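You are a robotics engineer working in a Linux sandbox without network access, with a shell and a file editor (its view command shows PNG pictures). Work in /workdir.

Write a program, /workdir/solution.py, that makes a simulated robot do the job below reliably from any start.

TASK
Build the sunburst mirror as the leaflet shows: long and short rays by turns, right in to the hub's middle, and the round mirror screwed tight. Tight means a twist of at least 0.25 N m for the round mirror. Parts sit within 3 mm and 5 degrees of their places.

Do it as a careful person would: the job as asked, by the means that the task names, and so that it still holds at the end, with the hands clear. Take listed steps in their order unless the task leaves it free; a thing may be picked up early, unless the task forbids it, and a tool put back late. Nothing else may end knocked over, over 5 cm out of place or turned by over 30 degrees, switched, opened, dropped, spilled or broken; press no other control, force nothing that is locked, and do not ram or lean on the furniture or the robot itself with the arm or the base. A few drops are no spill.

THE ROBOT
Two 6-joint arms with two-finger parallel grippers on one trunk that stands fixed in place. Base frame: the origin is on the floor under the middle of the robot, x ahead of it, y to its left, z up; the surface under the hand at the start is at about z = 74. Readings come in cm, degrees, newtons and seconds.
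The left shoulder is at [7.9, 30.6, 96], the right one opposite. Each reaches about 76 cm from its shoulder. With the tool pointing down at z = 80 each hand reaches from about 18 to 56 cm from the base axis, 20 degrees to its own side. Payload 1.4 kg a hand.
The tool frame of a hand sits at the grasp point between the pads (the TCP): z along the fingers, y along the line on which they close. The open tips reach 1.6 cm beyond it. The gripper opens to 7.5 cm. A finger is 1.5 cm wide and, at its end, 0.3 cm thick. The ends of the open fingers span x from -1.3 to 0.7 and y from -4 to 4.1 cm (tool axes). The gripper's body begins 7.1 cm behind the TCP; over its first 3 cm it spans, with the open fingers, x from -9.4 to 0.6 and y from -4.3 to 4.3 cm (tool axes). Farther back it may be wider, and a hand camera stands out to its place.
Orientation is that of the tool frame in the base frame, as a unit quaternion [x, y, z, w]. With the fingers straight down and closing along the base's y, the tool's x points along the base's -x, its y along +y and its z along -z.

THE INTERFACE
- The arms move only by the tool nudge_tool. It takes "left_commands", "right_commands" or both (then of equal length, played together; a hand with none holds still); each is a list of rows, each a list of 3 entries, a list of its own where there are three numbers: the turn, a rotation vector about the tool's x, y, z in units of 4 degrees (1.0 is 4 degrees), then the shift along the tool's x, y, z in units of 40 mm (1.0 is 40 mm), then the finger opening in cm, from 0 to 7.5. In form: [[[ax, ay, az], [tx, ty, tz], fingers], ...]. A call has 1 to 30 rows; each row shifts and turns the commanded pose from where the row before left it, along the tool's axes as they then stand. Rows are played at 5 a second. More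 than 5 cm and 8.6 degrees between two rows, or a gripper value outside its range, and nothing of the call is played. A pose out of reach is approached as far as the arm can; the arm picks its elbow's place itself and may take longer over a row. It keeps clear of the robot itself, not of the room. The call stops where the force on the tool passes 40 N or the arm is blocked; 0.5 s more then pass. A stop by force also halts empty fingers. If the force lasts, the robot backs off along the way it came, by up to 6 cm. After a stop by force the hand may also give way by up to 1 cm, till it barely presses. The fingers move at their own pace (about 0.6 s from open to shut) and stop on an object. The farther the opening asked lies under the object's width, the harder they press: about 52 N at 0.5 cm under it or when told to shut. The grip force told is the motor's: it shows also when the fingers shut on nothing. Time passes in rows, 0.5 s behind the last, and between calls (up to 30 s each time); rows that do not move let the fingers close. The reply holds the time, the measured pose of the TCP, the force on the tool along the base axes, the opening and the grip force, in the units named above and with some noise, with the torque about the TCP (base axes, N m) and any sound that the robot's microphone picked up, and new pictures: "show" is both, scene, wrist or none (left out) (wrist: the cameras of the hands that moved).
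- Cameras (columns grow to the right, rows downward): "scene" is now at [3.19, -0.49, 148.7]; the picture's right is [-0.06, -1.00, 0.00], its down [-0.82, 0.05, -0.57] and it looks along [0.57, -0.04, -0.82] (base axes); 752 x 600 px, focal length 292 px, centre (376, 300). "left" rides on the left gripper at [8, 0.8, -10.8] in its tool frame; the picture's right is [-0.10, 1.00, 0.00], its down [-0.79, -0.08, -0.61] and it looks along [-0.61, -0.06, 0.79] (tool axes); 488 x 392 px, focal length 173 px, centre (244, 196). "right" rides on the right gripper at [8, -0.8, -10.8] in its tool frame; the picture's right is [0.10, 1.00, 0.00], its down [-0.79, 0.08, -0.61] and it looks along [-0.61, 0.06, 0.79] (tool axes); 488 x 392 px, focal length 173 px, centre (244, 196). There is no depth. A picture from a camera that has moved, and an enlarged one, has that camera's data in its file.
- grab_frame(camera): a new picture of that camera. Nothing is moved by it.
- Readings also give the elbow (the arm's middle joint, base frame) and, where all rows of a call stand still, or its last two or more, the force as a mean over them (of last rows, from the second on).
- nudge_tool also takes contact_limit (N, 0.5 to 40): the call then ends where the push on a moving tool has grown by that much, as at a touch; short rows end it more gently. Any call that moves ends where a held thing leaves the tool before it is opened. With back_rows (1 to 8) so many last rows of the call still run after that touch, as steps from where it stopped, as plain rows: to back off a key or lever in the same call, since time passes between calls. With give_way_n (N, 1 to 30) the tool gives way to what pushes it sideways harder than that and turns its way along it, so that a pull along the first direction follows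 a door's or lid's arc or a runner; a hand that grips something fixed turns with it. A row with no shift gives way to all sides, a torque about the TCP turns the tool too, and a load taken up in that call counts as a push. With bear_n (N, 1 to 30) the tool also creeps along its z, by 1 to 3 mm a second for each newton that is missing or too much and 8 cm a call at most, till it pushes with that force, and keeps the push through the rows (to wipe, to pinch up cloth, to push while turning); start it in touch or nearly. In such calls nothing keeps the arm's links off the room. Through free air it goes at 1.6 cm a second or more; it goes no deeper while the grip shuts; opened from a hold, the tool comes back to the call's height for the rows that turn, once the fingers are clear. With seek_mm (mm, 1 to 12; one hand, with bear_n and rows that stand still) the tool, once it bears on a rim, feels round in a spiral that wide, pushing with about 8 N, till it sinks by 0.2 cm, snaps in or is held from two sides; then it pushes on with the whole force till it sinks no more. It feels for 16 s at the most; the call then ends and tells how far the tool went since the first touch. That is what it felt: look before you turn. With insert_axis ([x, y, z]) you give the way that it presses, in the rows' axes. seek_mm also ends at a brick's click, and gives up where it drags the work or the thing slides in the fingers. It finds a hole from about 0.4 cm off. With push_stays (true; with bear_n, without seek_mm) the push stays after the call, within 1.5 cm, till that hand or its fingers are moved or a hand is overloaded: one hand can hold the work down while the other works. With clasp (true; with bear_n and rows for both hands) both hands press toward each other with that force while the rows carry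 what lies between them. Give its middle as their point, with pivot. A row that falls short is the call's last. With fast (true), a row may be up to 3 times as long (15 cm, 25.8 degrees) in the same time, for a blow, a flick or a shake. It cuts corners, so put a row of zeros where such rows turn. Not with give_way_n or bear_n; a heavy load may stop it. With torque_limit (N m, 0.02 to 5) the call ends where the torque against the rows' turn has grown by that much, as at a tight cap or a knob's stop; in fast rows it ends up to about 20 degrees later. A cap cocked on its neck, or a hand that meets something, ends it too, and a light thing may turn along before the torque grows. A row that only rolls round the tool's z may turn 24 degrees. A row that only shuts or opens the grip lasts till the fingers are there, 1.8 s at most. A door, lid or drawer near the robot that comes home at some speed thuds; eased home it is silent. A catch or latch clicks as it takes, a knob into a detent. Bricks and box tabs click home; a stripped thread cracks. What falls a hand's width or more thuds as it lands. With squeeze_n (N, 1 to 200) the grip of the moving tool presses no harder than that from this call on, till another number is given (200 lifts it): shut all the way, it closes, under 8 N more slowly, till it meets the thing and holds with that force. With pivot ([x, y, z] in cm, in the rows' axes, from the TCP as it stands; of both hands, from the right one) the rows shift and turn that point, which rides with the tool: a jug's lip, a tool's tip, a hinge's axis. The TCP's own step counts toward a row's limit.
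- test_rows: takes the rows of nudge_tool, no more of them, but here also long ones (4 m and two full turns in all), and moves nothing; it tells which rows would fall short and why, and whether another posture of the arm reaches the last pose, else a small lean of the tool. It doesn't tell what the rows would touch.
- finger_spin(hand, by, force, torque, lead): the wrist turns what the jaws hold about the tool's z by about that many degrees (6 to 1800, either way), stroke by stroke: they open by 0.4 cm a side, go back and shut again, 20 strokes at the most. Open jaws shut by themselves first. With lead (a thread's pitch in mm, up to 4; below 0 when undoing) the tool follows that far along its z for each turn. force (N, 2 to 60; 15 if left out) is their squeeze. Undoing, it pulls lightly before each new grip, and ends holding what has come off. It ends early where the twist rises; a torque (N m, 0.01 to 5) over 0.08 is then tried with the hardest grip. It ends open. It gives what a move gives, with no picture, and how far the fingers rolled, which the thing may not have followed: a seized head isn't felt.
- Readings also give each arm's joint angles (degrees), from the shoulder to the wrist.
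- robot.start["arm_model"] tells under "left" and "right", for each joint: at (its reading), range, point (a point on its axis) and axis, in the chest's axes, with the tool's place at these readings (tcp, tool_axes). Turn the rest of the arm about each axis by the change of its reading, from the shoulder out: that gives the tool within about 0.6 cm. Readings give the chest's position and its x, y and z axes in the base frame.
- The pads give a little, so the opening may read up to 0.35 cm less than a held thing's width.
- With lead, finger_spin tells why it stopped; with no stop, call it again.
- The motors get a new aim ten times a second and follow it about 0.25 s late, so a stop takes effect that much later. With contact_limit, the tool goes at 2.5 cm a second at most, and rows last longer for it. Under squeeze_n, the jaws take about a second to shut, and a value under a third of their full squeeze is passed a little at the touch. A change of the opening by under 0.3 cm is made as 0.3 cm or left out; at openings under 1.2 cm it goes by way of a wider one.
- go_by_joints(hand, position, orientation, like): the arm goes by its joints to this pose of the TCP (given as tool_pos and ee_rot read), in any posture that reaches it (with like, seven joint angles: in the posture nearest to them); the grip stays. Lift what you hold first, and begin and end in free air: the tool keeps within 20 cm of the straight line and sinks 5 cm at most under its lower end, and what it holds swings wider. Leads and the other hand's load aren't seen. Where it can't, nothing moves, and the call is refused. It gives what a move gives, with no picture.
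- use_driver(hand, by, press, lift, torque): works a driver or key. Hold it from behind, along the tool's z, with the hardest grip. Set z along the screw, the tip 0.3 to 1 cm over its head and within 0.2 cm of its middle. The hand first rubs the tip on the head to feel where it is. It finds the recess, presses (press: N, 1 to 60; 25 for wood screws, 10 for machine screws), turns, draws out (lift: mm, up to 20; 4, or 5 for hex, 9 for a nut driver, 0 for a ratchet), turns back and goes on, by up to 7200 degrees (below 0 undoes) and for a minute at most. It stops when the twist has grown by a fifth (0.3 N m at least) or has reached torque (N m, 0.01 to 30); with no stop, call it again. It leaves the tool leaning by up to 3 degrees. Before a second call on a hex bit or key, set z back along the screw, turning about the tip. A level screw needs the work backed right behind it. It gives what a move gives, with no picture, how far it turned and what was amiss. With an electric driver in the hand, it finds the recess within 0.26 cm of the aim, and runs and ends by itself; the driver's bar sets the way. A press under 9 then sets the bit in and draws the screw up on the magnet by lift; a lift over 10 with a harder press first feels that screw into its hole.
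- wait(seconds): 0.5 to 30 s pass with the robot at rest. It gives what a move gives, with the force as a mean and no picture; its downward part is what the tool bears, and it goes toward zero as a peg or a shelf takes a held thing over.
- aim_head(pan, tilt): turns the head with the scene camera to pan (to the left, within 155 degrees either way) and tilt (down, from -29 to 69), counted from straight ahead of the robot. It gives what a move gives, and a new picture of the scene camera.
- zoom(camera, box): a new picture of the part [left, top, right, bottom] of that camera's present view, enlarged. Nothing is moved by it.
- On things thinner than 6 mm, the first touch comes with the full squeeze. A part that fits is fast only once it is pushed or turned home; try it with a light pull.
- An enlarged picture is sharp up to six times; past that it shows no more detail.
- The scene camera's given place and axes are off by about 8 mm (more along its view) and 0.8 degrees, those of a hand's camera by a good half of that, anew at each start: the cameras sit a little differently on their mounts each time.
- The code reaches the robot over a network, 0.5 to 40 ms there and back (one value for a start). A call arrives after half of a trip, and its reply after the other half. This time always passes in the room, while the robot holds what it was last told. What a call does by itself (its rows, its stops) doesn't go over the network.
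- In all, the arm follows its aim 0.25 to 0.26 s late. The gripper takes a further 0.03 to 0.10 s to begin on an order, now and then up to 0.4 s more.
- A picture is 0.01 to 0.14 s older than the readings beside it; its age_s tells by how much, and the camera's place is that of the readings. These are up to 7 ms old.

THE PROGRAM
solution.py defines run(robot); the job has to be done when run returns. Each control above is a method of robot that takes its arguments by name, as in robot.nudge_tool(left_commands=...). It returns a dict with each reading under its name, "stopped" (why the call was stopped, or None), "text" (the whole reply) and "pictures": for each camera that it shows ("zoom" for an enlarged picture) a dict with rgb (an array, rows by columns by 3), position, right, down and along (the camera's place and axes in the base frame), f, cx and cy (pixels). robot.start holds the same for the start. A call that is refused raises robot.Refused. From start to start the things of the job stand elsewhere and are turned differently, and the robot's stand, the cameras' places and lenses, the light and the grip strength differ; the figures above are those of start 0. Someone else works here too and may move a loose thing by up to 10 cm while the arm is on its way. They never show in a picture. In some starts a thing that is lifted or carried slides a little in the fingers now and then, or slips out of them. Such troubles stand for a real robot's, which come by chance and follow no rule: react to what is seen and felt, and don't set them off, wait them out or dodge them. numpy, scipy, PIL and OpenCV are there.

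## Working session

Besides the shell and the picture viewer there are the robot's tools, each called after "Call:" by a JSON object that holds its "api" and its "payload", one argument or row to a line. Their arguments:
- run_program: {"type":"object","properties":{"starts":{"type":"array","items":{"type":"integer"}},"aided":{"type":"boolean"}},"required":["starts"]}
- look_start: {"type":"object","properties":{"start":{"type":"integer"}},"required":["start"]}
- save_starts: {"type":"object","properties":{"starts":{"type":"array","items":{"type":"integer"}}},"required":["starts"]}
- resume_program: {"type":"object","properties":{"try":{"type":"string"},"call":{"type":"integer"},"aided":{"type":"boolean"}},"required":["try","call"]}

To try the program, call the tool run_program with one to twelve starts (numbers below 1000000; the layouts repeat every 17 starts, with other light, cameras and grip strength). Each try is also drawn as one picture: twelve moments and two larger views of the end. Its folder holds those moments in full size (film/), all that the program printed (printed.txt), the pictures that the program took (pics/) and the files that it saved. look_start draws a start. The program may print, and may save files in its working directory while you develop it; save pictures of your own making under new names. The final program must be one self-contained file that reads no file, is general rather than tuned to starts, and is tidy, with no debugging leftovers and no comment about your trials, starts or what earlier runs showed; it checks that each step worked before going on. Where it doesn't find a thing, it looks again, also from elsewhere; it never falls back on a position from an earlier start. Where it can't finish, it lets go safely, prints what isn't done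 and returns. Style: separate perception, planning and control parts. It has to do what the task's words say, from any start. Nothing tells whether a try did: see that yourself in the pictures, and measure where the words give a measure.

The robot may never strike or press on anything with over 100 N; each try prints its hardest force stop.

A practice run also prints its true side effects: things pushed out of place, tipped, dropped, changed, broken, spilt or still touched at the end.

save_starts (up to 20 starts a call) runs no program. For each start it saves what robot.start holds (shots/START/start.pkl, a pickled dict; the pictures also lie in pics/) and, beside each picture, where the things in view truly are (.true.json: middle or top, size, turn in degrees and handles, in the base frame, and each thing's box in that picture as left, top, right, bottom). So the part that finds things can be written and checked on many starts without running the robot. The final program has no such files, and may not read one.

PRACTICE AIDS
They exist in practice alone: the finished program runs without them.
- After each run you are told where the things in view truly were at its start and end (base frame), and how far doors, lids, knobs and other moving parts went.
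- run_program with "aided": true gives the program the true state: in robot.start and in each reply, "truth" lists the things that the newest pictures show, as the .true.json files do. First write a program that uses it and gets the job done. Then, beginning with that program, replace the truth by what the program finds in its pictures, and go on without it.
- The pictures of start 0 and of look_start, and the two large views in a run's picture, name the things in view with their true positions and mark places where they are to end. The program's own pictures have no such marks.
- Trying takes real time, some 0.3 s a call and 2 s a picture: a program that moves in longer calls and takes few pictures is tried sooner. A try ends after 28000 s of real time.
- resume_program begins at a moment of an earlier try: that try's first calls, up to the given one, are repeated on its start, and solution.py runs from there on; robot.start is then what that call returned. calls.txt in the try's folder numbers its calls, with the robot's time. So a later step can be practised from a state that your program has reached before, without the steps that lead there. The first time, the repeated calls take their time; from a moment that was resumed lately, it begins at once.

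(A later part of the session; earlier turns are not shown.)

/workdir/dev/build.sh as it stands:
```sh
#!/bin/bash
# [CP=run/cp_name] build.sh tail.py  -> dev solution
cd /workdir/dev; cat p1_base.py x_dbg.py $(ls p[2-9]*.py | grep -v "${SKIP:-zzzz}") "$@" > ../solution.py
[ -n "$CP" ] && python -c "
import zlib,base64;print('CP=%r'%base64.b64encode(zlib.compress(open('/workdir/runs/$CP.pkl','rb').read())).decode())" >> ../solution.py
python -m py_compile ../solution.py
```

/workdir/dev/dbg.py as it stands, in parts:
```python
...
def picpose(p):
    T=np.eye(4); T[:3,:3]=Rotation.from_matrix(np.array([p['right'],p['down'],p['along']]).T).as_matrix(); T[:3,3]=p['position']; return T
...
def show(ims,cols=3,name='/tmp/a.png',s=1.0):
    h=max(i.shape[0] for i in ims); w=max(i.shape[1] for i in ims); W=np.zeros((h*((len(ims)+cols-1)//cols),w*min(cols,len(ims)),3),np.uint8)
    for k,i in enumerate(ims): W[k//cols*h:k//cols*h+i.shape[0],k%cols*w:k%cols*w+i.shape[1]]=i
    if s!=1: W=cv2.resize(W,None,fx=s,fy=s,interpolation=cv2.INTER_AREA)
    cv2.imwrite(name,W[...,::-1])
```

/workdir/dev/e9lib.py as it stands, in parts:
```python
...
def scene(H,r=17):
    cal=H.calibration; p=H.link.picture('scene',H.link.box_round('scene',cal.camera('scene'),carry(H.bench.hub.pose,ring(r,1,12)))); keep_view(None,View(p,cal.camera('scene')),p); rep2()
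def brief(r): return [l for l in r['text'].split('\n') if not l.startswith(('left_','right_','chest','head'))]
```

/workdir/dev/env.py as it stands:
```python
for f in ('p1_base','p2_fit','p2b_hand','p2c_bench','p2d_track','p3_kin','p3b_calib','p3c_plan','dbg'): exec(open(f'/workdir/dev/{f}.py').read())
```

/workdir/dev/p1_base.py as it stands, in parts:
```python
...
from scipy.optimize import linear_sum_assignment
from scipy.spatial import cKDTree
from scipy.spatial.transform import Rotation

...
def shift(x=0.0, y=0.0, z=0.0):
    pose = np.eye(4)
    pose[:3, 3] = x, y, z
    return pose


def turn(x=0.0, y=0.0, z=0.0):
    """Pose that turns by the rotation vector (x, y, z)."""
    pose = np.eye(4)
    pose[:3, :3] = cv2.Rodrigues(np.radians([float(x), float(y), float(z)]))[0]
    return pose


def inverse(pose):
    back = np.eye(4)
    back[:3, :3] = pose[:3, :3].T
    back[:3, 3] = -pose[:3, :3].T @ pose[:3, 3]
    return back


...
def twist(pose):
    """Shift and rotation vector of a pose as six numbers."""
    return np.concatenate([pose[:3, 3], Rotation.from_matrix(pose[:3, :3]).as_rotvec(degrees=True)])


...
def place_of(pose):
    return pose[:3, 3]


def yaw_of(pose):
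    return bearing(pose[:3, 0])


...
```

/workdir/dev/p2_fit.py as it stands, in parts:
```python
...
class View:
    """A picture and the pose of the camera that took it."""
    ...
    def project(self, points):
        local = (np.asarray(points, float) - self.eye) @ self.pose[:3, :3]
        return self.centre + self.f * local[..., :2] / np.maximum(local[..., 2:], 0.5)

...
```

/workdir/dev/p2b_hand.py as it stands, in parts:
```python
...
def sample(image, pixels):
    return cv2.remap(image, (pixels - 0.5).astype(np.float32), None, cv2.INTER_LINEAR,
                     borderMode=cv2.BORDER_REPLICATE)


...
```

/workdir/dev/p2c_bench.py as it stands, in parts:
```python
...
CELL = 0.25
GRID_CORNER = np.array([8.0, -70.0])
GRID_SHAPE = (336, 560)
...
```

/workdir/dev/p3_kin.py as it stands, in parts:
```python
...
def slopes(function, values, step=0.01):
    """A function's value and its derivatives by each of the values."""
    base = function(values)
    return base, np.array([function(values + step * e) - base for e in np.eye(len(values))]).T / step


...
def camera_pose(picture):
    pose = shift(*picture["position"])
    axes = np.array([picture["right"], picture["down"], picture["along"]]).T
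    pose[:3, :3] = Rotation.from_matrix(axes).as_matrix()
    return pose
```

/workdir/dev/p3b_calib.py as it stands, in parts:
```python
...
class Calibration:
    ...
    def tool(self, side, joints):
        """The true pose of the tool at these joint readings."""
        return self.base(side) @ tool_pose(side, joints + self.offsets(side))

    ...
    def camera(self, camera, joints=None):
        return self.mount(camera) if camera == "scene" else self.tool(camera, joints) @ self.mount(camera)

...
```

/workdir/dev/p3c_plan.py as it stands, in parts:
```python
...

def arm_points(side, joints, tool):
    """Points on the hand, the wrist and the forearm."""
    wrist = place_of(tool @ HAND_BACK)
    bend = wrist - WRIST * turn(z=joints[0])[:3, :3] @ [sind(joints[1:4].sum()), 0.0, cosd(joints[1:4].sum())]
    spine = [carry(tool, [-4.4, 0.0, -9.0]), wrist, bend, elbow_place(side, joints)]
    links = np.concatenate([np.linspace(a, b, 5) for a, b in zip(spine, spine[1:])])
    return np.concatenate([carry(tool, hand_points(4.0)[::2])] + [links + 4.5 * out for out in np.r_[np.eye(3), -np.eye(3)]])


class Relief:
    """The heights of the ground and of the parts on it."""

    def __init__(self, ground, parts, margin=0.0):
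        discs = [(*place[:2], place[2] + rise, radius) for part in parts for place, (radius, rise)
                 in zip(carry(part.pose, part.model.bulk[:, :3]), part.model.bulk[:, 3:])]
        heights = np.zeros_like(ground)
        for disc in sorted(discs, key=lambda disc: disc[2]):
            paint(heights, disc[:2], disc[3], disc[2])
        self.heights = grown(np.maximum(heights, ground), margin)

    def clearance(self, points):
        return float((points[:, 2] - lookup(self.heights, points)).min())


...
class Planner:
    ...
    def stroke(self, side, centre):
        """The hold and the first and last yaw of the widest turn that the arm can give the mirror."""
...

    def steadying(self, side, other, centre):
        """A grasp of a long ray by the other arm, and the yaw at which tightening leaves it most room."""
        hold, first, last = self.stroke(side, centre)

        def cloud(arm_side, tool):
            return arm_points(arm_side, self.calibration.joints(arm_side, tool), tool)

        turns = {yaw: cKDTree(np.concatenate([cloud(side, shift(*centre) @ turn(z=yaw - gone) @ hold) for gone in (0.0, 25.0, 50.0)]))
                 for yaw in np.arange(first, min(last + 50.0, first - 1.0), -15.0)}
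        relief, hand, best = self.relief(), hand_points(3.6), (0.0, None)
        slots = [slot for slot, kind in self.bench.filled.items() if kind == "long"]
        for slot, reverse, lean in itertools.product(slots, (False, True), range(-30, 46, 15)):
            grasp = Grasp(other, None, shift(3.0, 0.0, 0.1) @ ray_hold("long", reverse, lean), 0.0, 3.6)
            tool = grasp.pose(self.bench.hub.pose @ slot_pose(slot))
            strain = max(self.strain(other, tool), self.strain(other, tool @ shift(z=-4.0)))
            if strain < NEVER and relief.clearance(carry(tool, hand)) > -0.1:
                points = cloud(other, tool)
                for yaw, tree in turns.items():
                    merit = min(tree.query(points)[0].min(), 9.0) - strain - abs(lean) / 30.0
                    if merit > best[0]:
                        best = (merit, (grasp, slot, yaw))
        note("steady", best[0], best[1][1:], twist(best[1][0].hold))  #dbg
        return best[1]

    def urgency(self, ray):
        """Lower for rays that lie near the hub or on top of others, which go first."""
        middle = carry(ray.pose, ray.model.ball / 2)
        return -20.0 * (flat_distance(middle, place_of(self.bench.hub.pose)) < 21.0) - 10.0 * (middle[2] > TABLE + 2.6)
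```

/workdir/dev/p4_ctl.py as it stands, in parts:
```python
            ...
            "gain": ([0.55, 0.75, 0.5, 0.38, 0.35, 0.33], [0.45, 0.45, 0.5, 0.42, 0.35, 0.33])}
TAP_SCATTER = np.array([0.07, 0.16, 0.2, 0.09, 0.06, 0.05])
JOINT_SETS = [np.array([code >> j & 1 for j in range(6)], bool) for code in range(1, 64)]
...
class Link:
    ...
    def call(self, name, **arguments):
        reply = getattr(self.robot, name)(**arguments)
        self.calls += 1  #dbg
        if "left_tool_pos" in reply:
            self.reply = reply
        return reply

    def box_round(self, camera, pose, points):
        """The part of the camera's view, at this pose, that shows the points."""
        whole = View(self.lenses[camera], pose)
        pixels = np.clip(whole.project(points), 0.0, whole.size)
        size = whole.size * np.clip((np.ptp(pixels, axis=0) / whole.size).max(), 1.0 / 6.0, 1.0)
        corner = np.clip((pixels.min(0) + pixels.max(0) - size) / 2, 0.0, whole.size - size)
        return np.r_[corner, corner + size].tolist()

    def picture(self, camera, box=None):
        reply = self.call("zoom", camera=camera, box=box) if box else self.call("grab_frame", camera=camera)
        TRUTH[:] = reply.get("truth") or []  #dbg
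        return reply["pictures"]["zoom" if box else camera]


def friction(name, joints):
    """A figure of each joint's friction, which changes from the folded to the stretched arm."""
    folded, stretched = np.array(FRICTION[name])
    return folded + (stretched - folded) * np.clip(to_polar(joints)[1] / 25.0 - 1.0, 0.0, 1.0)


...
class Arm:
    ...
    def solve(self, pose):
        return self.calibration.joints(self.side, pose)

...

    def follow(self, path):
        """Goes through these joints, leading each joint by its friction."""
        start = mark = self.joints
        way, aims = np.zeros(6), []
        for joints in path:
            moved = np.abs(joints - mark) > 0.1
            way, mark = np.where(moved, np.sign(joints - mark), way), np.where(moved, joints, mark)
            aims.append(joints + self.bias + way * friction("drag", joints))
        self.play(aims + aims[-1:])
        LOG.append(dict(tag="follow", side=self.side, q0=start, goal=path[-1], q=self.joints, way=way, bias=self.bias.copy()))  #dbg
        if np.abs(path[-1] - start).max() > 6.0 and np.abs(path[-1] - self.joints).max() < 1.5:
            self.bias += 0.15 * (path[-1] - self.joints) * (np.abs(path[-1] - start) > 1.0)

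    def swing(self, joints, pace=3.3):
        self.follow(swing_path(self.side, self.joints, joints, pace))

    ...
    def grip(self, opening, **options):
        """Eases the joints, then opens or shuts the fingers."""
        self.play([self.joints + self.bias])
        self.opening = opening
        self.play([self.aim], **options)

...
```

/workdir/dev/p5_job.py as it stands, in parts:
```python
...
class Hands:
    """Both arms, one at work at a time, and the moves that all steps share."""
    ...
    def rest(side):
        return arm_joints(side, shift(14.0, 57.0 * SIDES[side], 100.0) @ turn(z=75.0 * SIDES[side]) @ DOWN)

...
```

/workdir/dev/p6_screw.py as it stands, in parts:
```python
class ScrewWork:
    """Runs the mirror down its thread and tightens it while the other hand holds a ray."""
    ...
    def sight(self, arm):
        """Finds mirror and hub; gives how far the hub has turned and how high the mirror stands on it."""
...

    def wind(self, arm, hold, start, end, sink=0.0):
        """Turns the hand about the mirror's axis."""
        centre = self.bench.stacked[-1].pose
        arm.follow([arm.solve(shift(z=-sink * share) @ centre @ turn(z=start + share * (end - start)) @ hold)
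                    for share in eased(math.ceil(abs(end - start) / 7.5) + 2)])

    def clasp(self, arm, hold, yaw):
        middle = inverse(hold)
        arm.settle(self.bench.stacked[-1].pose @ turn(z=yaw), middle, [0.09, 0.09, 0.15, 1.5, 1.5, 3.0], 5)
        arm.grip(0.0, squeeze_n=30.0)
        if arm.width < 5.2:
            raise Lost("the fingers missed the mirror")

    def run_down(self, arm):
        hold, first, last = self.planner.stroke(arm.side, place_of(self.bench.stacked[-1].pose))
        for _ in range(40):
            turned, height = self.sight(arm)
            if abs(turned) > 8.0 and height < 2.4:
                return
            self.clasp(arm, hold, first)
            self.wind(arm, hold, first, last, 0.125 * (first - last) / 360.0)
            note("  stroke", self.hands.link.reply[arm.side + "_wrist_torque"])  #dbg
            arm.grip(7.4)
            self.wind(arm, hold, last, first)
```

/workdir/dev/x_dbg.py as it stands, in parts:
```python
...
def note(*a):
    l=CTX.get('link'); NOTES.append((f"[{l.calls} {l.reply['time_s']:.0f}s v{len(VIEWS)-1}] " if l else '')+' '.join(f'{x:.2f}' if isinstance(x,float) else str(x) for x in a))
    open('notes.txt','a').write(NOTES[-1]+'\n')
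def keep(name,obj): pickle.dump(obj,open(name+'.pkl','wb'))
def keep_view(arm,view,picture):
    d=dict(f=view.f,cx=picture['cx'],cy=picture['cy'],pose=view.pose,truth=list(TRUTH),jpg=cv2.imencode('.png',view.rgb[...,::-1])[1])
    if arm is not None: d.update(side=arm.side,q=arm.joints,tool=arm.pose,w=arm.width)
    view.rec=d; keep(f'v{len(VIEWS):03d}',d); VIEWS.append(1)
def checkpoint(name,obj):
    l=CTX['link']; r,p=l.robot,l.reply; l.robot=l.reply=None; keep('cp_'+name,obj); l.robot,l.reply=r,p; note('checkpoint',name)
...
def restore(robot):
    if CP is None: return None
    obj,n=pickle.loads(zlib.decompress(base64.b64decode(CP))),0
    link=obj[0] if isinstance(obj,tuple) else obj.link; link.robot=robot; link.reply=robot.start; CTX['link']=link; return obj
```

Call:
{"api": "resume_program", "payload": {
  "try": "023_start0",
  "call": 652,
  "aided": true
}}

```text
start 0: the program ran to its end; ended at 1034 s after 90 calls; force stops 0; side effects: none; picture: runs/027_start0/film.png
truly, at the start (base frame, cm): slotted hub middle [42.0, -12.9, 75.6], turned 119.0 degrees; long ray middle [28.3, 27.4, 76.0], turned 77.0 degrees; short ray middle [23.0, -28.4, 75.0], turned 88.0 degrees; long ray middle [32.6, 26.4, 76.0], turned 77.0 degrees; short ray middle [31.6, -31.4, 76.0], turned -90.0 degrees; long ray middle [36.8, 25.4, 76.0], turned 77.0 degrees; short ray middle [36.0, -31.4, 76.0], turned -90.0 degrees; long ray middle [41.0, 24.4, 76.0], turned 77.0 degrees; short ray middle [40.3, -31.4, 76.0], turned -90.0 degrees; long ray middle [45.3, 23.5, 76.0], turned 77.0 degrees; short ray middle [44.7, -31.4, 76.0], turned -90.0 degrees; long ray middle [49.5, 22.5, 76.0], turned 77.0 degrees; short ray middle [49.0, -31.4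, 76.0], turned -90.0 degrees; long ray middle [53.7, 21.5, 76.0], turned 77.0 degrees; short ray middle [53.4, -31.4, 76.0], turned -90.0 degrees; pearl rimmed plate middle [28.7, -45.8, 75.5], turned 2.0 degrees
truly, at the end (base frame, cm): slotted hub middle [39.0, -4.5, 75.6], turned 37.0 degrees; long ray middle [48.7, -6.9, 75.2], turned -13.0 degrees; short ray middle [42.7, 2.8, 75.2], turned 64.0 degrees; long ray middle [31.4, 1.8, 75.2], turned 141.0 degrees; short ray middle [32.4, -9.5, 75.2], turned -142.0 degrees; long ray middle [46.8, 1.5, 75.2], turned 38.0 degrees; short ray middle [47.0, -2.8, 75.2], turned 13.0 degrees; long ray middle [39.2, 5.4, 75.2], turned 90.0 degrees; short ray middle [38.8, -12.7, 75.2], turned -90.0 degrees; long ray middle [43.2, -13.5, 75.2], turned -64.0 degrees; short ray middle [45.3, -9.7, 75.2], turned -39.0 degrees; long ray middle [29.2, -6.6, 75.2], turned -167.0 degrees; short ray middle [35.6, 2.9, 75.2], turned 116.0 degrees; long ray middle [34.6, -13.3, 75.2], turned -116.0 degrees; short ray middle [31.1, -2.5, 75.2], turned 167.0 degrees; pearl rimmed plate middle [39.0, -4.5, 76.5], turned -7.0 degrees
```

```bash
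cd /workdir; cut -c1-250 runs/027_start0/notes.txt
```

```text
[654 863s v-1] 48.50 -141.50
[657 867s v0]    see [ 0.04  0.05  2.97 -0.21  0.2 ] 0.98 hub [ 40.13  -6.15  73.82  -0.08  -0.12 119.7 ] 0.92 -0.21
[661 877s v0]   stroke [0.23, 0.06, 0.05]
[665 885s v1]    see [ 0.01  0.05  2.91 -0.24  0.36] 0.98 hub [ 40.15  -6.13  73.84  -0.01  -0.37 118.51] 0.94 -1.19
[673 898s v1]   stroke [-0.12, -0.17, 0.06]
[677 906s v2]    see [-0.03  0.01  2.78 -0.49  0.32] 0.98 hub [ 39.9   -5.96  73.86   0.21  -0.18 115.42] 0.92 -3.09
[683 919s v2]   stroke [-0.06, -0.2, 0.03]
[687 927s v3]    see [-0.03  0.01  2.72 -0.44  0.03] 0.99 hub [ 39.72  -5.76  73.87   0.13  -0.13 111.46] 0.95 -3.96
[695 942s v3]   stroke [-0.07, -0.16, 0.04]
[699 950s v4]    see [-0.03 -0.02  2.63 -0.14 -0.16] 1.00 hub [ 39.48  -5.34  73.88   0.21  -0.24 100.96] 0.93 -10.49
[707 964s v4]   stroke [-0.14, -0.18, 0.04]
[711 972s v5]    see [-0.03 -0.02  2.57 -0.52  0.16] 0.99 hub [39.46 -5.28 73.86  0.19 -0.21 98.88] 0.95 -2.08
[717 984s v5]   stroke [-0.1, -0.2, 0.05]
[721 992s v6]    see [-0.02 -0.03  2.51 -0.41 -0.09] 0.98 hub [39.48 -5.06 73.86  0.28 -0.16 79.24] 0.93 -19.64
[726 1003s v6]   stroke [-0.06, -0.09, 0.07]
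[730 1011s v7]    see [-0.03 -0.03  2.46 -0.57 -0.03] 0.98 hub [39.39 -4.82 73.85  0.27 -0.09 75.23] 0.93 -4.01
[737 1025s v7]   stroke [-0.04, -0.22, 0.12]
[741 1033s v8]    see [-0.03 -0.02  2.39 -0.53  0.1 ] 0.99 hub [39.37 -4.52 73.85  0.24 -0.32 88.99] 0.93 13.75
[742 1033s v9] TRUE [('slotted h', [39.0, -4.5, 75.6], 37.0, 0), ('pearl rim', [39.0, -4.5, 76.5], -7.0, 0)]
[742 1033s v9] TRUE hub [39.0, -4.5, 75.6] 37.00 gaps -14:0.09 63:-0.02 140:-0.03 -143:0.08 38:-0.06 12:-0.02 89:0.00 -91:0.00 -65:0.03 -40:-0.03 -168:0.12 115:-0.06 -117:-0.06 166:-0.05
[742 1033s v9] checkpoint seated
```

```bash
cd /workdir/dev; python - <<'E'
s=open('p4_ctl.py').read()
s=s.replace('''    def follow(self, path):
        """Goes through these joints, leading each joint by its friction."""
''','''    def lead_for(self, joints, press):
        """How far the aim must lead the joints for the tool to press down with so many newtons."""
        if not press:
            return 0.0
        rise = slopes(lambda q: place_of(self.calibration.tool(self.side, q)), joints)[1][2]
        return -press * np.degrees(rise / 100.0) / STIFFNESS

    def follow(self, path, press=0.0):
        """Goes through these joints, leading each joint by its friction."""
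''')
s=s.replace('''            aims.append(joints + self.bias + way * friction("drag", joints))
''','''            aims.append(joints + self.bias + way * friction("drag", joints) + self.lead_for(joints, press))
''')
s=s.replace('''        if np.abs(path[-1] - start).max() > 6.0 and''','''        if not press and np.abs(path[-1] - start).max() > 6.0 and''')
s=s.replace('''TAP_SCATTER =''','''STIFFNESS = np.radians([80.0, 80.0, 80.0, 10.0, 10.0, 10.0])
TAP_SCATTER =''')
open('p4_ctl.py','w').write(s)
s=open('p6_screw.py').read()
s=s.replace("start, end, sink=0.0)","start, end, press=0.0)").replace("shift(z=-sink * share) @ ","").replace("/ 7.5) + 2)])","/ 7.5) + 2)], press)")
s=s.replace("0.125 * (first - last) / 360.0","6.0").replace('''_wrist_torque"])  #dbg''','''_wrist_torque"], self.hands.link.reply[arm.side + "_force"], twist(inverse(self.bench.stacked[-1].pose @ turn(z=last) @ hold) @ arm.pose))  #dbg''').replace("height < 2.4","height < 2.3")
open('p6_screw.py','w').write(s)
E
cat > e12.py <<'E'
def run(robot):
    H=restore(robot); b=H.bench; arm=H.arms['left']; S=ScrewWork(H)
    S.run_down(arm); scene(H); checkpoint('seated',H)
    hold,first,last=H.planner.stroke('left',place_of(b.stacked[-1].pose)); y=first-60
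    S.wind(arm,hold,first,y); S.clasp(arm,hold,y); arm.grip(0.,squeeze_n=200)
    c=b.stacked[-1].pose
    def P(y): return c@turn(z=y)@hold
    for f in (8,16,24): arm.follow([arm.solve(P(y))],f); r=H.link.reply; note('press',f,r['left_force'],r['left_wrist_torque'],twist(inverse(P(y))@arm.pose))
    for k in range(14):
        arm.follow([arm.solve(P(y-2)),arm.solve(P(y-4))],24); y-=4; r=H.link.reply; note(' turn',r['left_force'],r['left_wrist_torque'],twist(inverse(P(y))@arm.pose))
        if k%3==2: scene(H)
    arm.follow([arm.joints]); arm.grip(7.4); scene(H)
E
CP=027_start0/cp_seated ./build.sh e9lib.py e12.py
```

```text
(no output)
```

Call:
{"api": "resume_program", "payload": {
  "try": "027_start0",
  "call": 742,
  "aided": true
}}

```text
start 0: the program crashed; ended at 1249 s after 105 calls; force stops 0; side effects: none; picture: runs/028_start0/film.png
truly, at the start (base frame, cm): slotted hub middle [42.0, -12.9, 75.6], turned 119.0 degrees; long ray middle [28.3, 27.4, 76.0], turned 77.0 degrees; short ray middle [23.0, -28.4, 75.0], turned 88.0 degrees; long ray middle [32.6, 26.4, 76.0], turned 77.0 degrees; short ray middle [31.6, -31.4, 76.0], turned -90.0 degrees; long ray middle [36.8, 25.4, 76.0], turned 77.0 degrees; short ray middle [36.0, -31.4, 76.0], turned -90.0 degrees; long ray middle [41.0, 24.4, 76.0], turned 77.0 degrees; short ray middle [40.3, -31.4, 76.0], turned -90.0 degrees; long ray middle [45.3, 23.5, 76.0], turned 77.0 degrees; short ray middle [44.7, -31.4, 76.0], turned -90.0 degrees; long ray middle [49.5, 22.5, 76.0], turned 77.0 degrees; short ray middle [49.0, -31.4, 76.0], turned -90.0 degrees; long ray middle [53.7, 21.5, 76.0], turned 77.0 degrees; short ray middle [53.4, -31.4, 76.0], turned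 -90.0 degrees; pearl rimmed plate middle [28.7, -45.8, 75.5], turned 2.0 degrees
truly, at the end (base frame, cm): slotted hub middle [42.7, -3.3, 75.7], turned 19.0 degrees; long ray middle [51.0, -8.7, 75.2], turned -33.0 degrees; short ray middle [48.5, 2.5, 75.2], turned 46.0 degrees; long ray middle [37.4, 5.1, 75.2], turned 123.0 degrees; short ray middle [34.9, -6.0, 75.2], turned -160.0 degrees; long ray middle [52.0, 0.0, 75.2], turned 20.0 degrees; short ray middle [50.8, -4.2, 75.2], turned -5.0 degrees; long ray middle [45.9, 6.1, 75.2], turned 72.0 degrees; short ray middle [39.9, -11.0, 75.2], turned -108.0 degrees; long ray middle [43.8, -13.1, 75.2], turned -83.0 degrees; short ray middle [47.0, -10.2, 75.2], turned -57.0 degrees; long ray middle [32.7, -2.2, 75.2], turned 175.0 degrees; short ray middle [41.8, 4.9, 75.2], turned 97.0 degrees; long ray middle [35.7, -10.3, 75.2], turned -134.0 degrees; short ray middle [35.7, 1.1, 75.2], turned 149.0 degrees; pearl rimmed plate middle [42.6, -3.3, 76.5], turned -28.0 degrees
Traceback (most recent call last):
  File "solution.py", line 1769, in run
    S.run_down(arm); scene(H); checkpoint('seated',H)
    ~~~~~~~~~~^^^^^
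  File "solution.py", line 1703, in run_down
    self.clasp(arm, hold, first)
    ~~~~~~~~~~^^^^^^^^^^^^^^^^^^
  File "solution.py", line 1695, in clasp
    raise Lost("the fingers missed the mirror")
sol.Lost: the fingers missed the mirror
```

```bash
cd /workdir; cut -c1-250 runs/028_start0/notes.txt | grep -v "TRUE \["
```

```text
[743 1034s v0]    see [-0.03 -0.02  2.4  -0.75  0.18] 0.98 hub [39.4  -4.51 73.88  0.25 -0.32 88.87] 0.93 -0.12
[749 1046s v0]   stroke [0.14, -0.01, 0.39] [-1.7, 2.2, 5.1] [ 0.54 -0.28 -0.13  0.04  0.3  -2.6 ]
[753 1054s v1]    see [-0.03 -0.04  2.39 -0.37 -0.44] 1.00 hub [39.6  -4.08 73.87  0.23 -0.22 92.7 ] 0.95 3.83
[761 1068s v1]   stroke [-0.34, -0.33, 0.31] [-3.3, 3.4, 4.1] [ 0.44 -0.17 -0.12 -0.29  0.45 -2.51]
[765 1076s v2]    see [-0.02 -0.03  2.38 -0.35 -0.56] 0.98 hub [ 39.95  -3.75  73.84   0.13  -0.21 111.75] 0.94 19.06
[772 1090s v2]   stroke [0.08, -0.01, 0.38] [-1.9, 2.0, 4.7] [ 0.47 -0.11 -0.03 -0.16  0.41 -2.77]
[776 1098s v3]    see [-0.05 -0.01  2.38 -0.42 -0.59] 1.00 hub [ 40.28  -3.44  73.84   0.18  -0.1  131.59] 0.93 19.84
[780 1109s v3]   stroke [0.03, 0.02, 0.39] [-2.4, 1.8, 3.7] [ 0.35  0.02 -0.05 -0.26  0.21 -2.51]
[784 1117s v4]    see [-0.04 -0.01  2.39 -0.56 -0.36] 0.98 hub [ 40.65  -3.35  73.86   0.16  -0.31 150.4 ] 0.94 18.80
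[788 1128s v4]   stroke [-0.21, -0.07, 0.38] [-1.4, 3.1, 4.9] [ 0.12 -0.14  0.09  0.17  0.1  -2.37]
[792 1136s v5]    see [-0.03  0.02  2.4  -0.51  0.3 ] 1.00 hub [ 40.61  -3.31  73.86   0.06  -0.39 168.93] 0.92 18.54
[796 1147s v5]   stroke [0.05, 0.0, 0.41] [-1.7, 2.7, 4.7] [ 0.49 -0.07  0.05 -0.19  0.53 -2.63]
[800 1155s v6]    see [-0.02  0.02  2.41  1.05  0.4 ] 0.98 hub [  41.08   -2.98   73.84   -0.18    0.37 -171.4 ] 0.93 19.67
[804 1166s v6]   stroke [-0.23, -0.14, 0.42] [-2.3, 2.8, 4.6] [ 0.35  0.11  0.12 -0.24  0.24 -2.62]
[808 1174s v7]    see [-0.02  0.02  2.39  0.67  0.44] 0.98 hub [  41.58   -2.93   73.83    0.1     0.21 -152.87] 0.90 18.53
[816 1188s v7]   stroke [0.05, 0.0, 0.49] [-1.8, 2.1, 5.4] [ 0.47  0.32 -0.29 -0.78  0.55 -2.88]
[820 1197s v8]    see [0.   0.03 2.42 0.71 0.06] 0.96 hub [  42.35   -2.92   73.84   -0.08    0.37 -132.45] 0.94 20.42
[828 1211s v8]   stroke [0.08, 0.01, 0.53] [-2.9, 0.7, 6.2] [-0.08  0.18 -0.33 -0.38 -0.11 -3.1 ]
[832 1219s v9]    see [-0.01  0.03  2.4   0.43 -0.12] 1.00 hub [  42.41   -3.2    73.88    0.11    0.29 -154.86] 0.86 -22.41
[836 1230s v9]   stroke [0.01, -0.06, 0.48] [-1.5, 2.0, 4.5] [ 0.23  0.35 -0.13 -0.69  0.18 -2.78]
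[840 1238s v10]    see [-0.    0.02  2.41  0.71 -0.09] 0.98 hub [  43.05   -3.3    73.87   -0.03    0.28 -135.1 ] 0.93 19.76
```

```bash
cd /workdir/dev; cat > e12.py <<'E'
def run(robot):
    H=restore(robot); b=H.bench; arm=H.arms['left']; S=ScrewWork(H)
    S.sight(arm)
    hold,first,last=H.planner.stroke('left',place_of(b.stacked[-1].pose)); y=first
    S.clasp(arm,hold,y); arm.grip(0.,squeeze_n=200)
    c=b.stacked[-1].pose
    def P(y): return c@turn(z=y)@hold
    for f in (8,16): arm.follow([arm.solve(P(y))],f); r=H.link.reply; note('press',f,r['left_force'],r['left_wrist_torque'],twist(inverse(P(y))@arm.pose))
    for k in range(24):
        arm.follow([arm.solve(P(y-2)),arm.solve(P(y-4))],16 if k<14 else 28); y-=4; r=H.link.reply; H.link.picture('scene',[330,280,460,380]) if k%2 else 0
        note(' turn',r['left_force'],r['left_wrist_torque'][2],twist(inverse(P(y))@arm.pose),yaw_of(arm.pose),[t['yaw'] for t in TRUTH if 'hub' in t['name'] or 'round' in t['name']],brief(r)[2:])
    arm.follow([arm.joints]); arm.grip(7.4); S.sight(arm); scene(H)
E
CP=027_start0/cp_seated ./build.sh e9lib.py e12.py
```

```text
(no output)
```

Call:
{"api": "resume_program", "payload": {
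  "try": "027_start0",
  "call": 742,
  "aided": true
}}

```text
start 0: the program ran to its end; ended at 1073 s after 50 calls; force stops 0; side effects: none; picture: runs/029_start0/film.png
truly, at the start (base frame, cm): slotted hub middle [42.0, -12.9, 75.6], turned 119.0 degrees; long ray middle [28.3, 27.4, 76.0], turned 77.0 degrees; short ray middle [23.0, -28.4, 75.0], turned 88.0 degrees; long ray middle [32.6, 26.4, 76.0], turned 77.0 degrees; short ray middle [31.6, -31.4, 76.0], turned -90.0 degrees; long ray middle [36.8, 25.4, 76.0], turned 77.0 degrees; short ray middle [36.0, -31.4, 76.0], turned -90.0 degrees; long ray middle [41.0, 24.4, 76.0], turned 77.0 degrees; short ray middle [40.3, -31.4, 76.0], turned -90.0 degrees; long ray middle [45.3, 23.5, 76.0], turned 77.0 degrees; short ray middle [44.7, -31.4, 76.0], turned -90.0 degrees; long ray middle [49.5, 22.5, 76.0], turned 77.0 degrees; short ray middle [49.0, -31.4, 76.0], turned -90.0 degrees; long ray middle [53.7, 21.5, 76.0], turned 77.0 degrees; short ray middle [53.4, -31.4, 76.0], turned -90.0 degrees; pearl rimmed plate middle [28.7, -45.8, 75.5], turned 2.0 degrees
truly, at the end (base frame, cm): slotted hub middle [39.0, -4.5, 75.7], turned 36.0 degrees; long ray middle [48.6, -7.2, 75.2], turned -16.0 degrees; short ray middle [42.9, 2.8, 75.2], turned 63.0 degrees; long ray middle [31.5, 2.0, 75.2], turned 140.0 degrees; short ray middle [32.3, -9.3, 75.2], turned -143.0 degrees; long ray middle [47.0, 1.4, 75.2], turned 37.0 degrees; short ray middle [47.1, -3.0, 75.2], turned 12.0 degrees; long ray middle [39.4, 5.4, 75.2], turned 89.0 degrees; short ray middle [38.7, -12.6, 75.2], turned -91.0 degrees; long ray middle [43.0, -13.6, 75.2], turned -66.0 degrees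; short ray middle [45.2, -9.8, 75.2], turned -40.0 degrees; long ray middle [29.2, -6.3, 75.2], turned -168.0 degrees; short ray middle [35.8, 3.0, 75.2], turned 115.0 degrees; long ray middle [34.4, -13.2, 75.2], turned -117.0 degrees; short ray middle [31.1, -2.3, 75.2], turned 166.0 degrees; pearl rimmed plate middle [39.0, -4.5, 76.5], turned -10.0 degrees
```

```bash
cd /workdir; cut -c1-200 runs/029_start0/notes.txt | grep -v "TRUE \["
```

```text
[743 1034s v0]    see [-0.03 -0.02  2.4  -0.72  0.22] 0.99 hub [39.4  -4.52 73.88  0.24 -0.32 88.87] 0.92 -0.12
[750 1042s v0] press 8 [3.1, -4.4, 9.4] [0.27, 0.38, -0.01] [ 0.07  0.07 -0.08 -0.14  0.31  0.41]
[751 1043s v0] press 16 [3.2, -2.9, 16.7] [0.4, 0.46, -0.04] [0.03 0.15 0.06 0.02 0.3  0.24]
[752 1044s v0]  turn [2.9, -3.1, 13.2] 0.17 [-0.02  0.15  0.03 -0.2   0.32 -0.82] -134.11 [37.0] []
[754 1045s v0]  turn [2.6, -3.8, 12.2] 0.21 [ 0.12  0.15  0.04  0.11  0.24 -0.42] -138.53 [37.0] []
[755 1046s v0]  turn [0.3, -1.4, 13.6] 0.21 [ 0.03  0.14  0.06 -0.15  0.19 -1.17] -141.75 [37.0] []
[757 1047s v0]  turn [1.7, -2.1, 13.1] 0.27 [ 0.02  0.17  0.05 -0.19  0.18 -1.25] -145.67 [37.0] []
[758 1048s v0]  turn [1.3, -3.9, 13.8] 0.24 [ 0.17  0.16  0.01 -0.02  0.15 -1.04] -149.89 [37.0] []
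[760 1049s v0]  turn [2.5, -3.7, 12.9] 0.32 [ 0.17  0.16  0.04 -0.17  0.2  -1.67] -153.24 [37.0] []
[761 1050s v0]  turn [0.6, -1.9, 12.8] 0.31 [ 0.15  0.14  0.04 -0.19  0.22 -1.71] -157.20 [37.0] []
[763 1052s v0]  turn [1.3, -2.8, 13.1] 0.35 [ 0.11  0.18  0.06 -0.2   0.19 -1.78] -161.12 [37.0] []
[764 1053s v0]  turn [1.5, -3.7, 14.3] 0.36 [ 0.12  0.2   0.07 -0.03  0.13 -1.61] -165.30 [37.0] []
[766 1054s v0]  turn [1.0, -4.6, 13.1] 0.41 [ 0.24  0.12  0.03 -0.05  0.17 -1.82] -169.08 [37.0] []
[767 1055s v0]  turn [0.8, -2.2, 12.5] 0.45 [ 0.18  0.15  0.07 -0.21  0.24 -2.23] -172.66 [37.0] []
[769 1056s v0]  turn [1.2, -3.5, 12.4] 0.44 [ 0.29  0.05  0.01 -0.15  0.2  -2.3 ] -176.59 [36.0] []
[770 1057s v0]  turn [0.5, -3.9, 13.8] 0.49 [ 0.19  0.15  0.08 -0.16  0.02 -2.8 ] 179.93 [36.0] []
[772 1058s v0]  turn [0.7, -1.6, 12.8] 0.56 [ 0.28  0.04  0.05 -0.28  0.34 -3.17] 176.31 [36.0] []
[773 1060s v0]  turn [-1.0, 0.3, 28.4] 0.64 [ 0.86  0.33  0.66 -1.14  1.96 -3.32] 172.46 [36.0] []
[775 1061s v0]  turn [1.0, -1.9, 23.2] 0.65 [ 0.67  0.14  0.3  -0.53  1.05 -3.57] 168.71 [36.0] []
[776 1062s v0]  turn [-0.1, -0.4, 26.5] 0.72 [ 0.72  0.09  0.33 -0.58  1.19 -3.9 ] 165.06 [36.0] []
[778 1063s v0]  turn [0.7, -2.2, 23.1] 0.78 [ 0.62  0.17  0.3  -0.45  1.   -4.33] 161.50 [36.0] []
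[779 1064s v0]  turn [-0.1, 1.1, 25.6] 0.83 [ 0.72 -0.02  0.32 -0.59  1.2  -4.83] 158.01 [36.0] []
[781 1065s v0]  turn [-1.4, -0.9, 20.8] 0.89 [ 0.4  -0.07  0.19 -0.5   0.79 -5.18] 154.38 [36.0] []
[782 1066s v0]  turn [0.6, -1.4, 22.1] 0.96 [ 0.52 -0.12  0.25 -0.66  0.96 -5.71] 150.92 [36.0] []
[784 1068s v0]  turn [-0.1, -0.6, 19.9] 0.86 [ 0.41 -0.14  0.26 -0.5   0.76 -5.23] 146.43 [36.0] []
[785 1069s v0]  turn [-0.9, -1.1, 20.8] 0.78 [ 0.54 -0.14  0.34 -0.69  0.89 -4.29] 141.47 [36.0] []
[787 1070s v0]  turn [-1.0, -0.5, 19.8] 1.06 [ 0.53 -0.06  0.34 -1.14  0.86 -6.1 ] 139.34 [36.0] []
[791 1073s v1]    see [-0.    0.02  2.43 -0.68  0.26] 0.97 hub [39.59 -4.48 73.88 -0.13 -0.01 87.82] 0.95 -1.05
[792 1073s v2] TRUE hub [39.0, -4.5, 75.7] 36.00 gaps -16:0.07 62:0.08 139:0.02 -144:0.04 36:0.04 10:0.04 88:0.01 -92:-0.09 -66:0.04 -41:-0.04 -170:0.06 113:-0.05 -118:-0.06 164:0.00
```

```bash
cd /workdir/dev; python - <<'E'
import re
s=open('p3c_plan.py').read()
a=s.index('def arm_points'); b=s.index('class Relief:'); s=s[:a]+s[b:]
a=s.index('    def steadying'); b=s.index('    def urgency'); s=s[:a]+s[b:]
open('p3c_plan.py','w').write(s)
s=open('p1_base.py').read().replace('from scipy.spatial import cKDTree\n','');open('p1_base.py','w').write(s)
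E
cat > t26.py <<'E'
exec(open('/workdir/dev/env.py').read())
import sys
def start_view(n):
    s=pickle.load(open(f'/workdir/shots/{n}/start.pkl','rb')); p=s['pictures']['scene']; return View(p,picpose(p))
def grid_points(z):
    r,c=np.indices(GRID_SHAPE); return np.dstack([GRID_CORNER[0]+r*CELL,GRID_CORNER[1]+c*CELL,np.full(GRID_SHAPE,z)])
if __name__=='__main__':
    ims=[]
    for n in sys.argv[1:]:
        v=start_view(n); m=sample(v.rgb,v.project(grid_points(74.5))); ims.append(m[::-1,::-1])
    show(ims,3)
E
python t26.py 0 1 2 3 4 5 6 7 8
```

```text
(no output)
```

View /tmp/a.png

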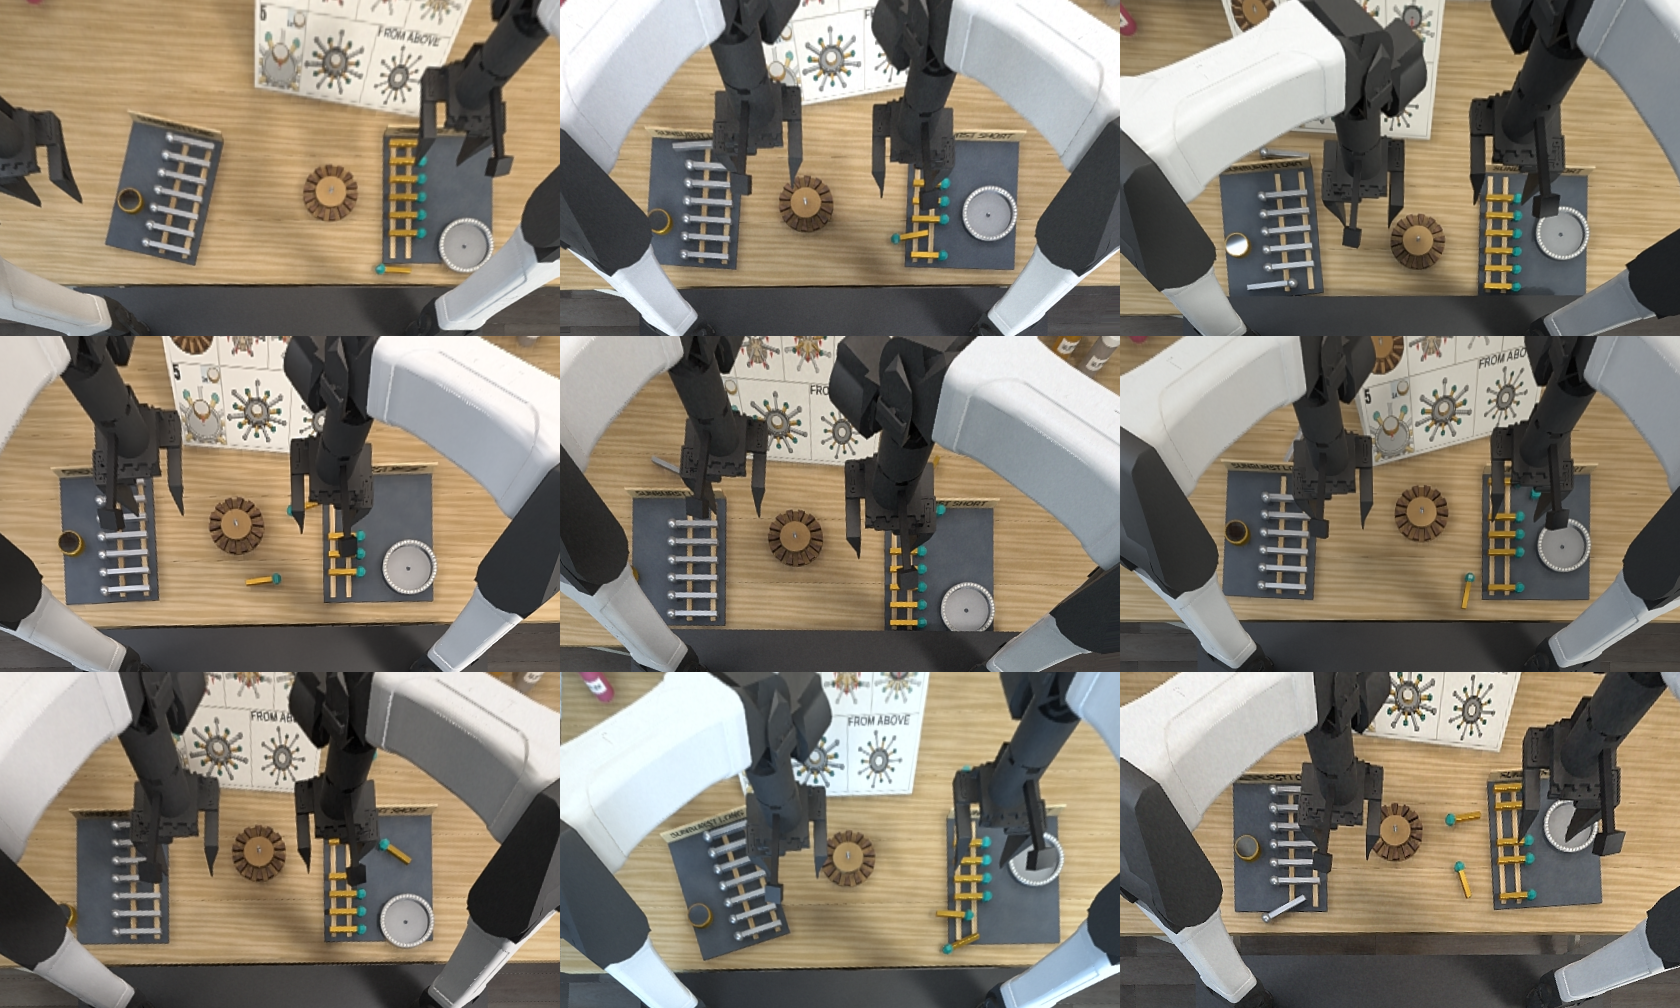

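```bash
cd /workdir/dev; cat > e13.py <<'E'
def run(robot):
    H=Hands(robot); cal=H.calibration; link=H.link
    for h,a in H.arms.items(): a.swing(H.rest(h))
    r=link.call('aim_head',pan=0,tilt=58); cal.told['scene']=camera_pose(r['pictures']['scene']); TRUTH[:]=r['truth']; keep('truth',r['truth']); keep('told',cal.told)
    p=r['pictures']['scene']; keep_view(None,View(p,cal.camera('scene')),p)
    for y0,y1 in ((22,62),(-22,22),(-62,-22)):
        p=link.picture('scene',link.box_round('scene',cal.camera('scene'),np.array([[x,y,75] for x in (16,78) for y in (y0,y1)])))
        keep_view(None,View(p,cal.camera('scene')),p)
    link.call('aim_head',pan=150,tilt=-20)
E
./build.sh e13.py
```

```text
(no output)
```

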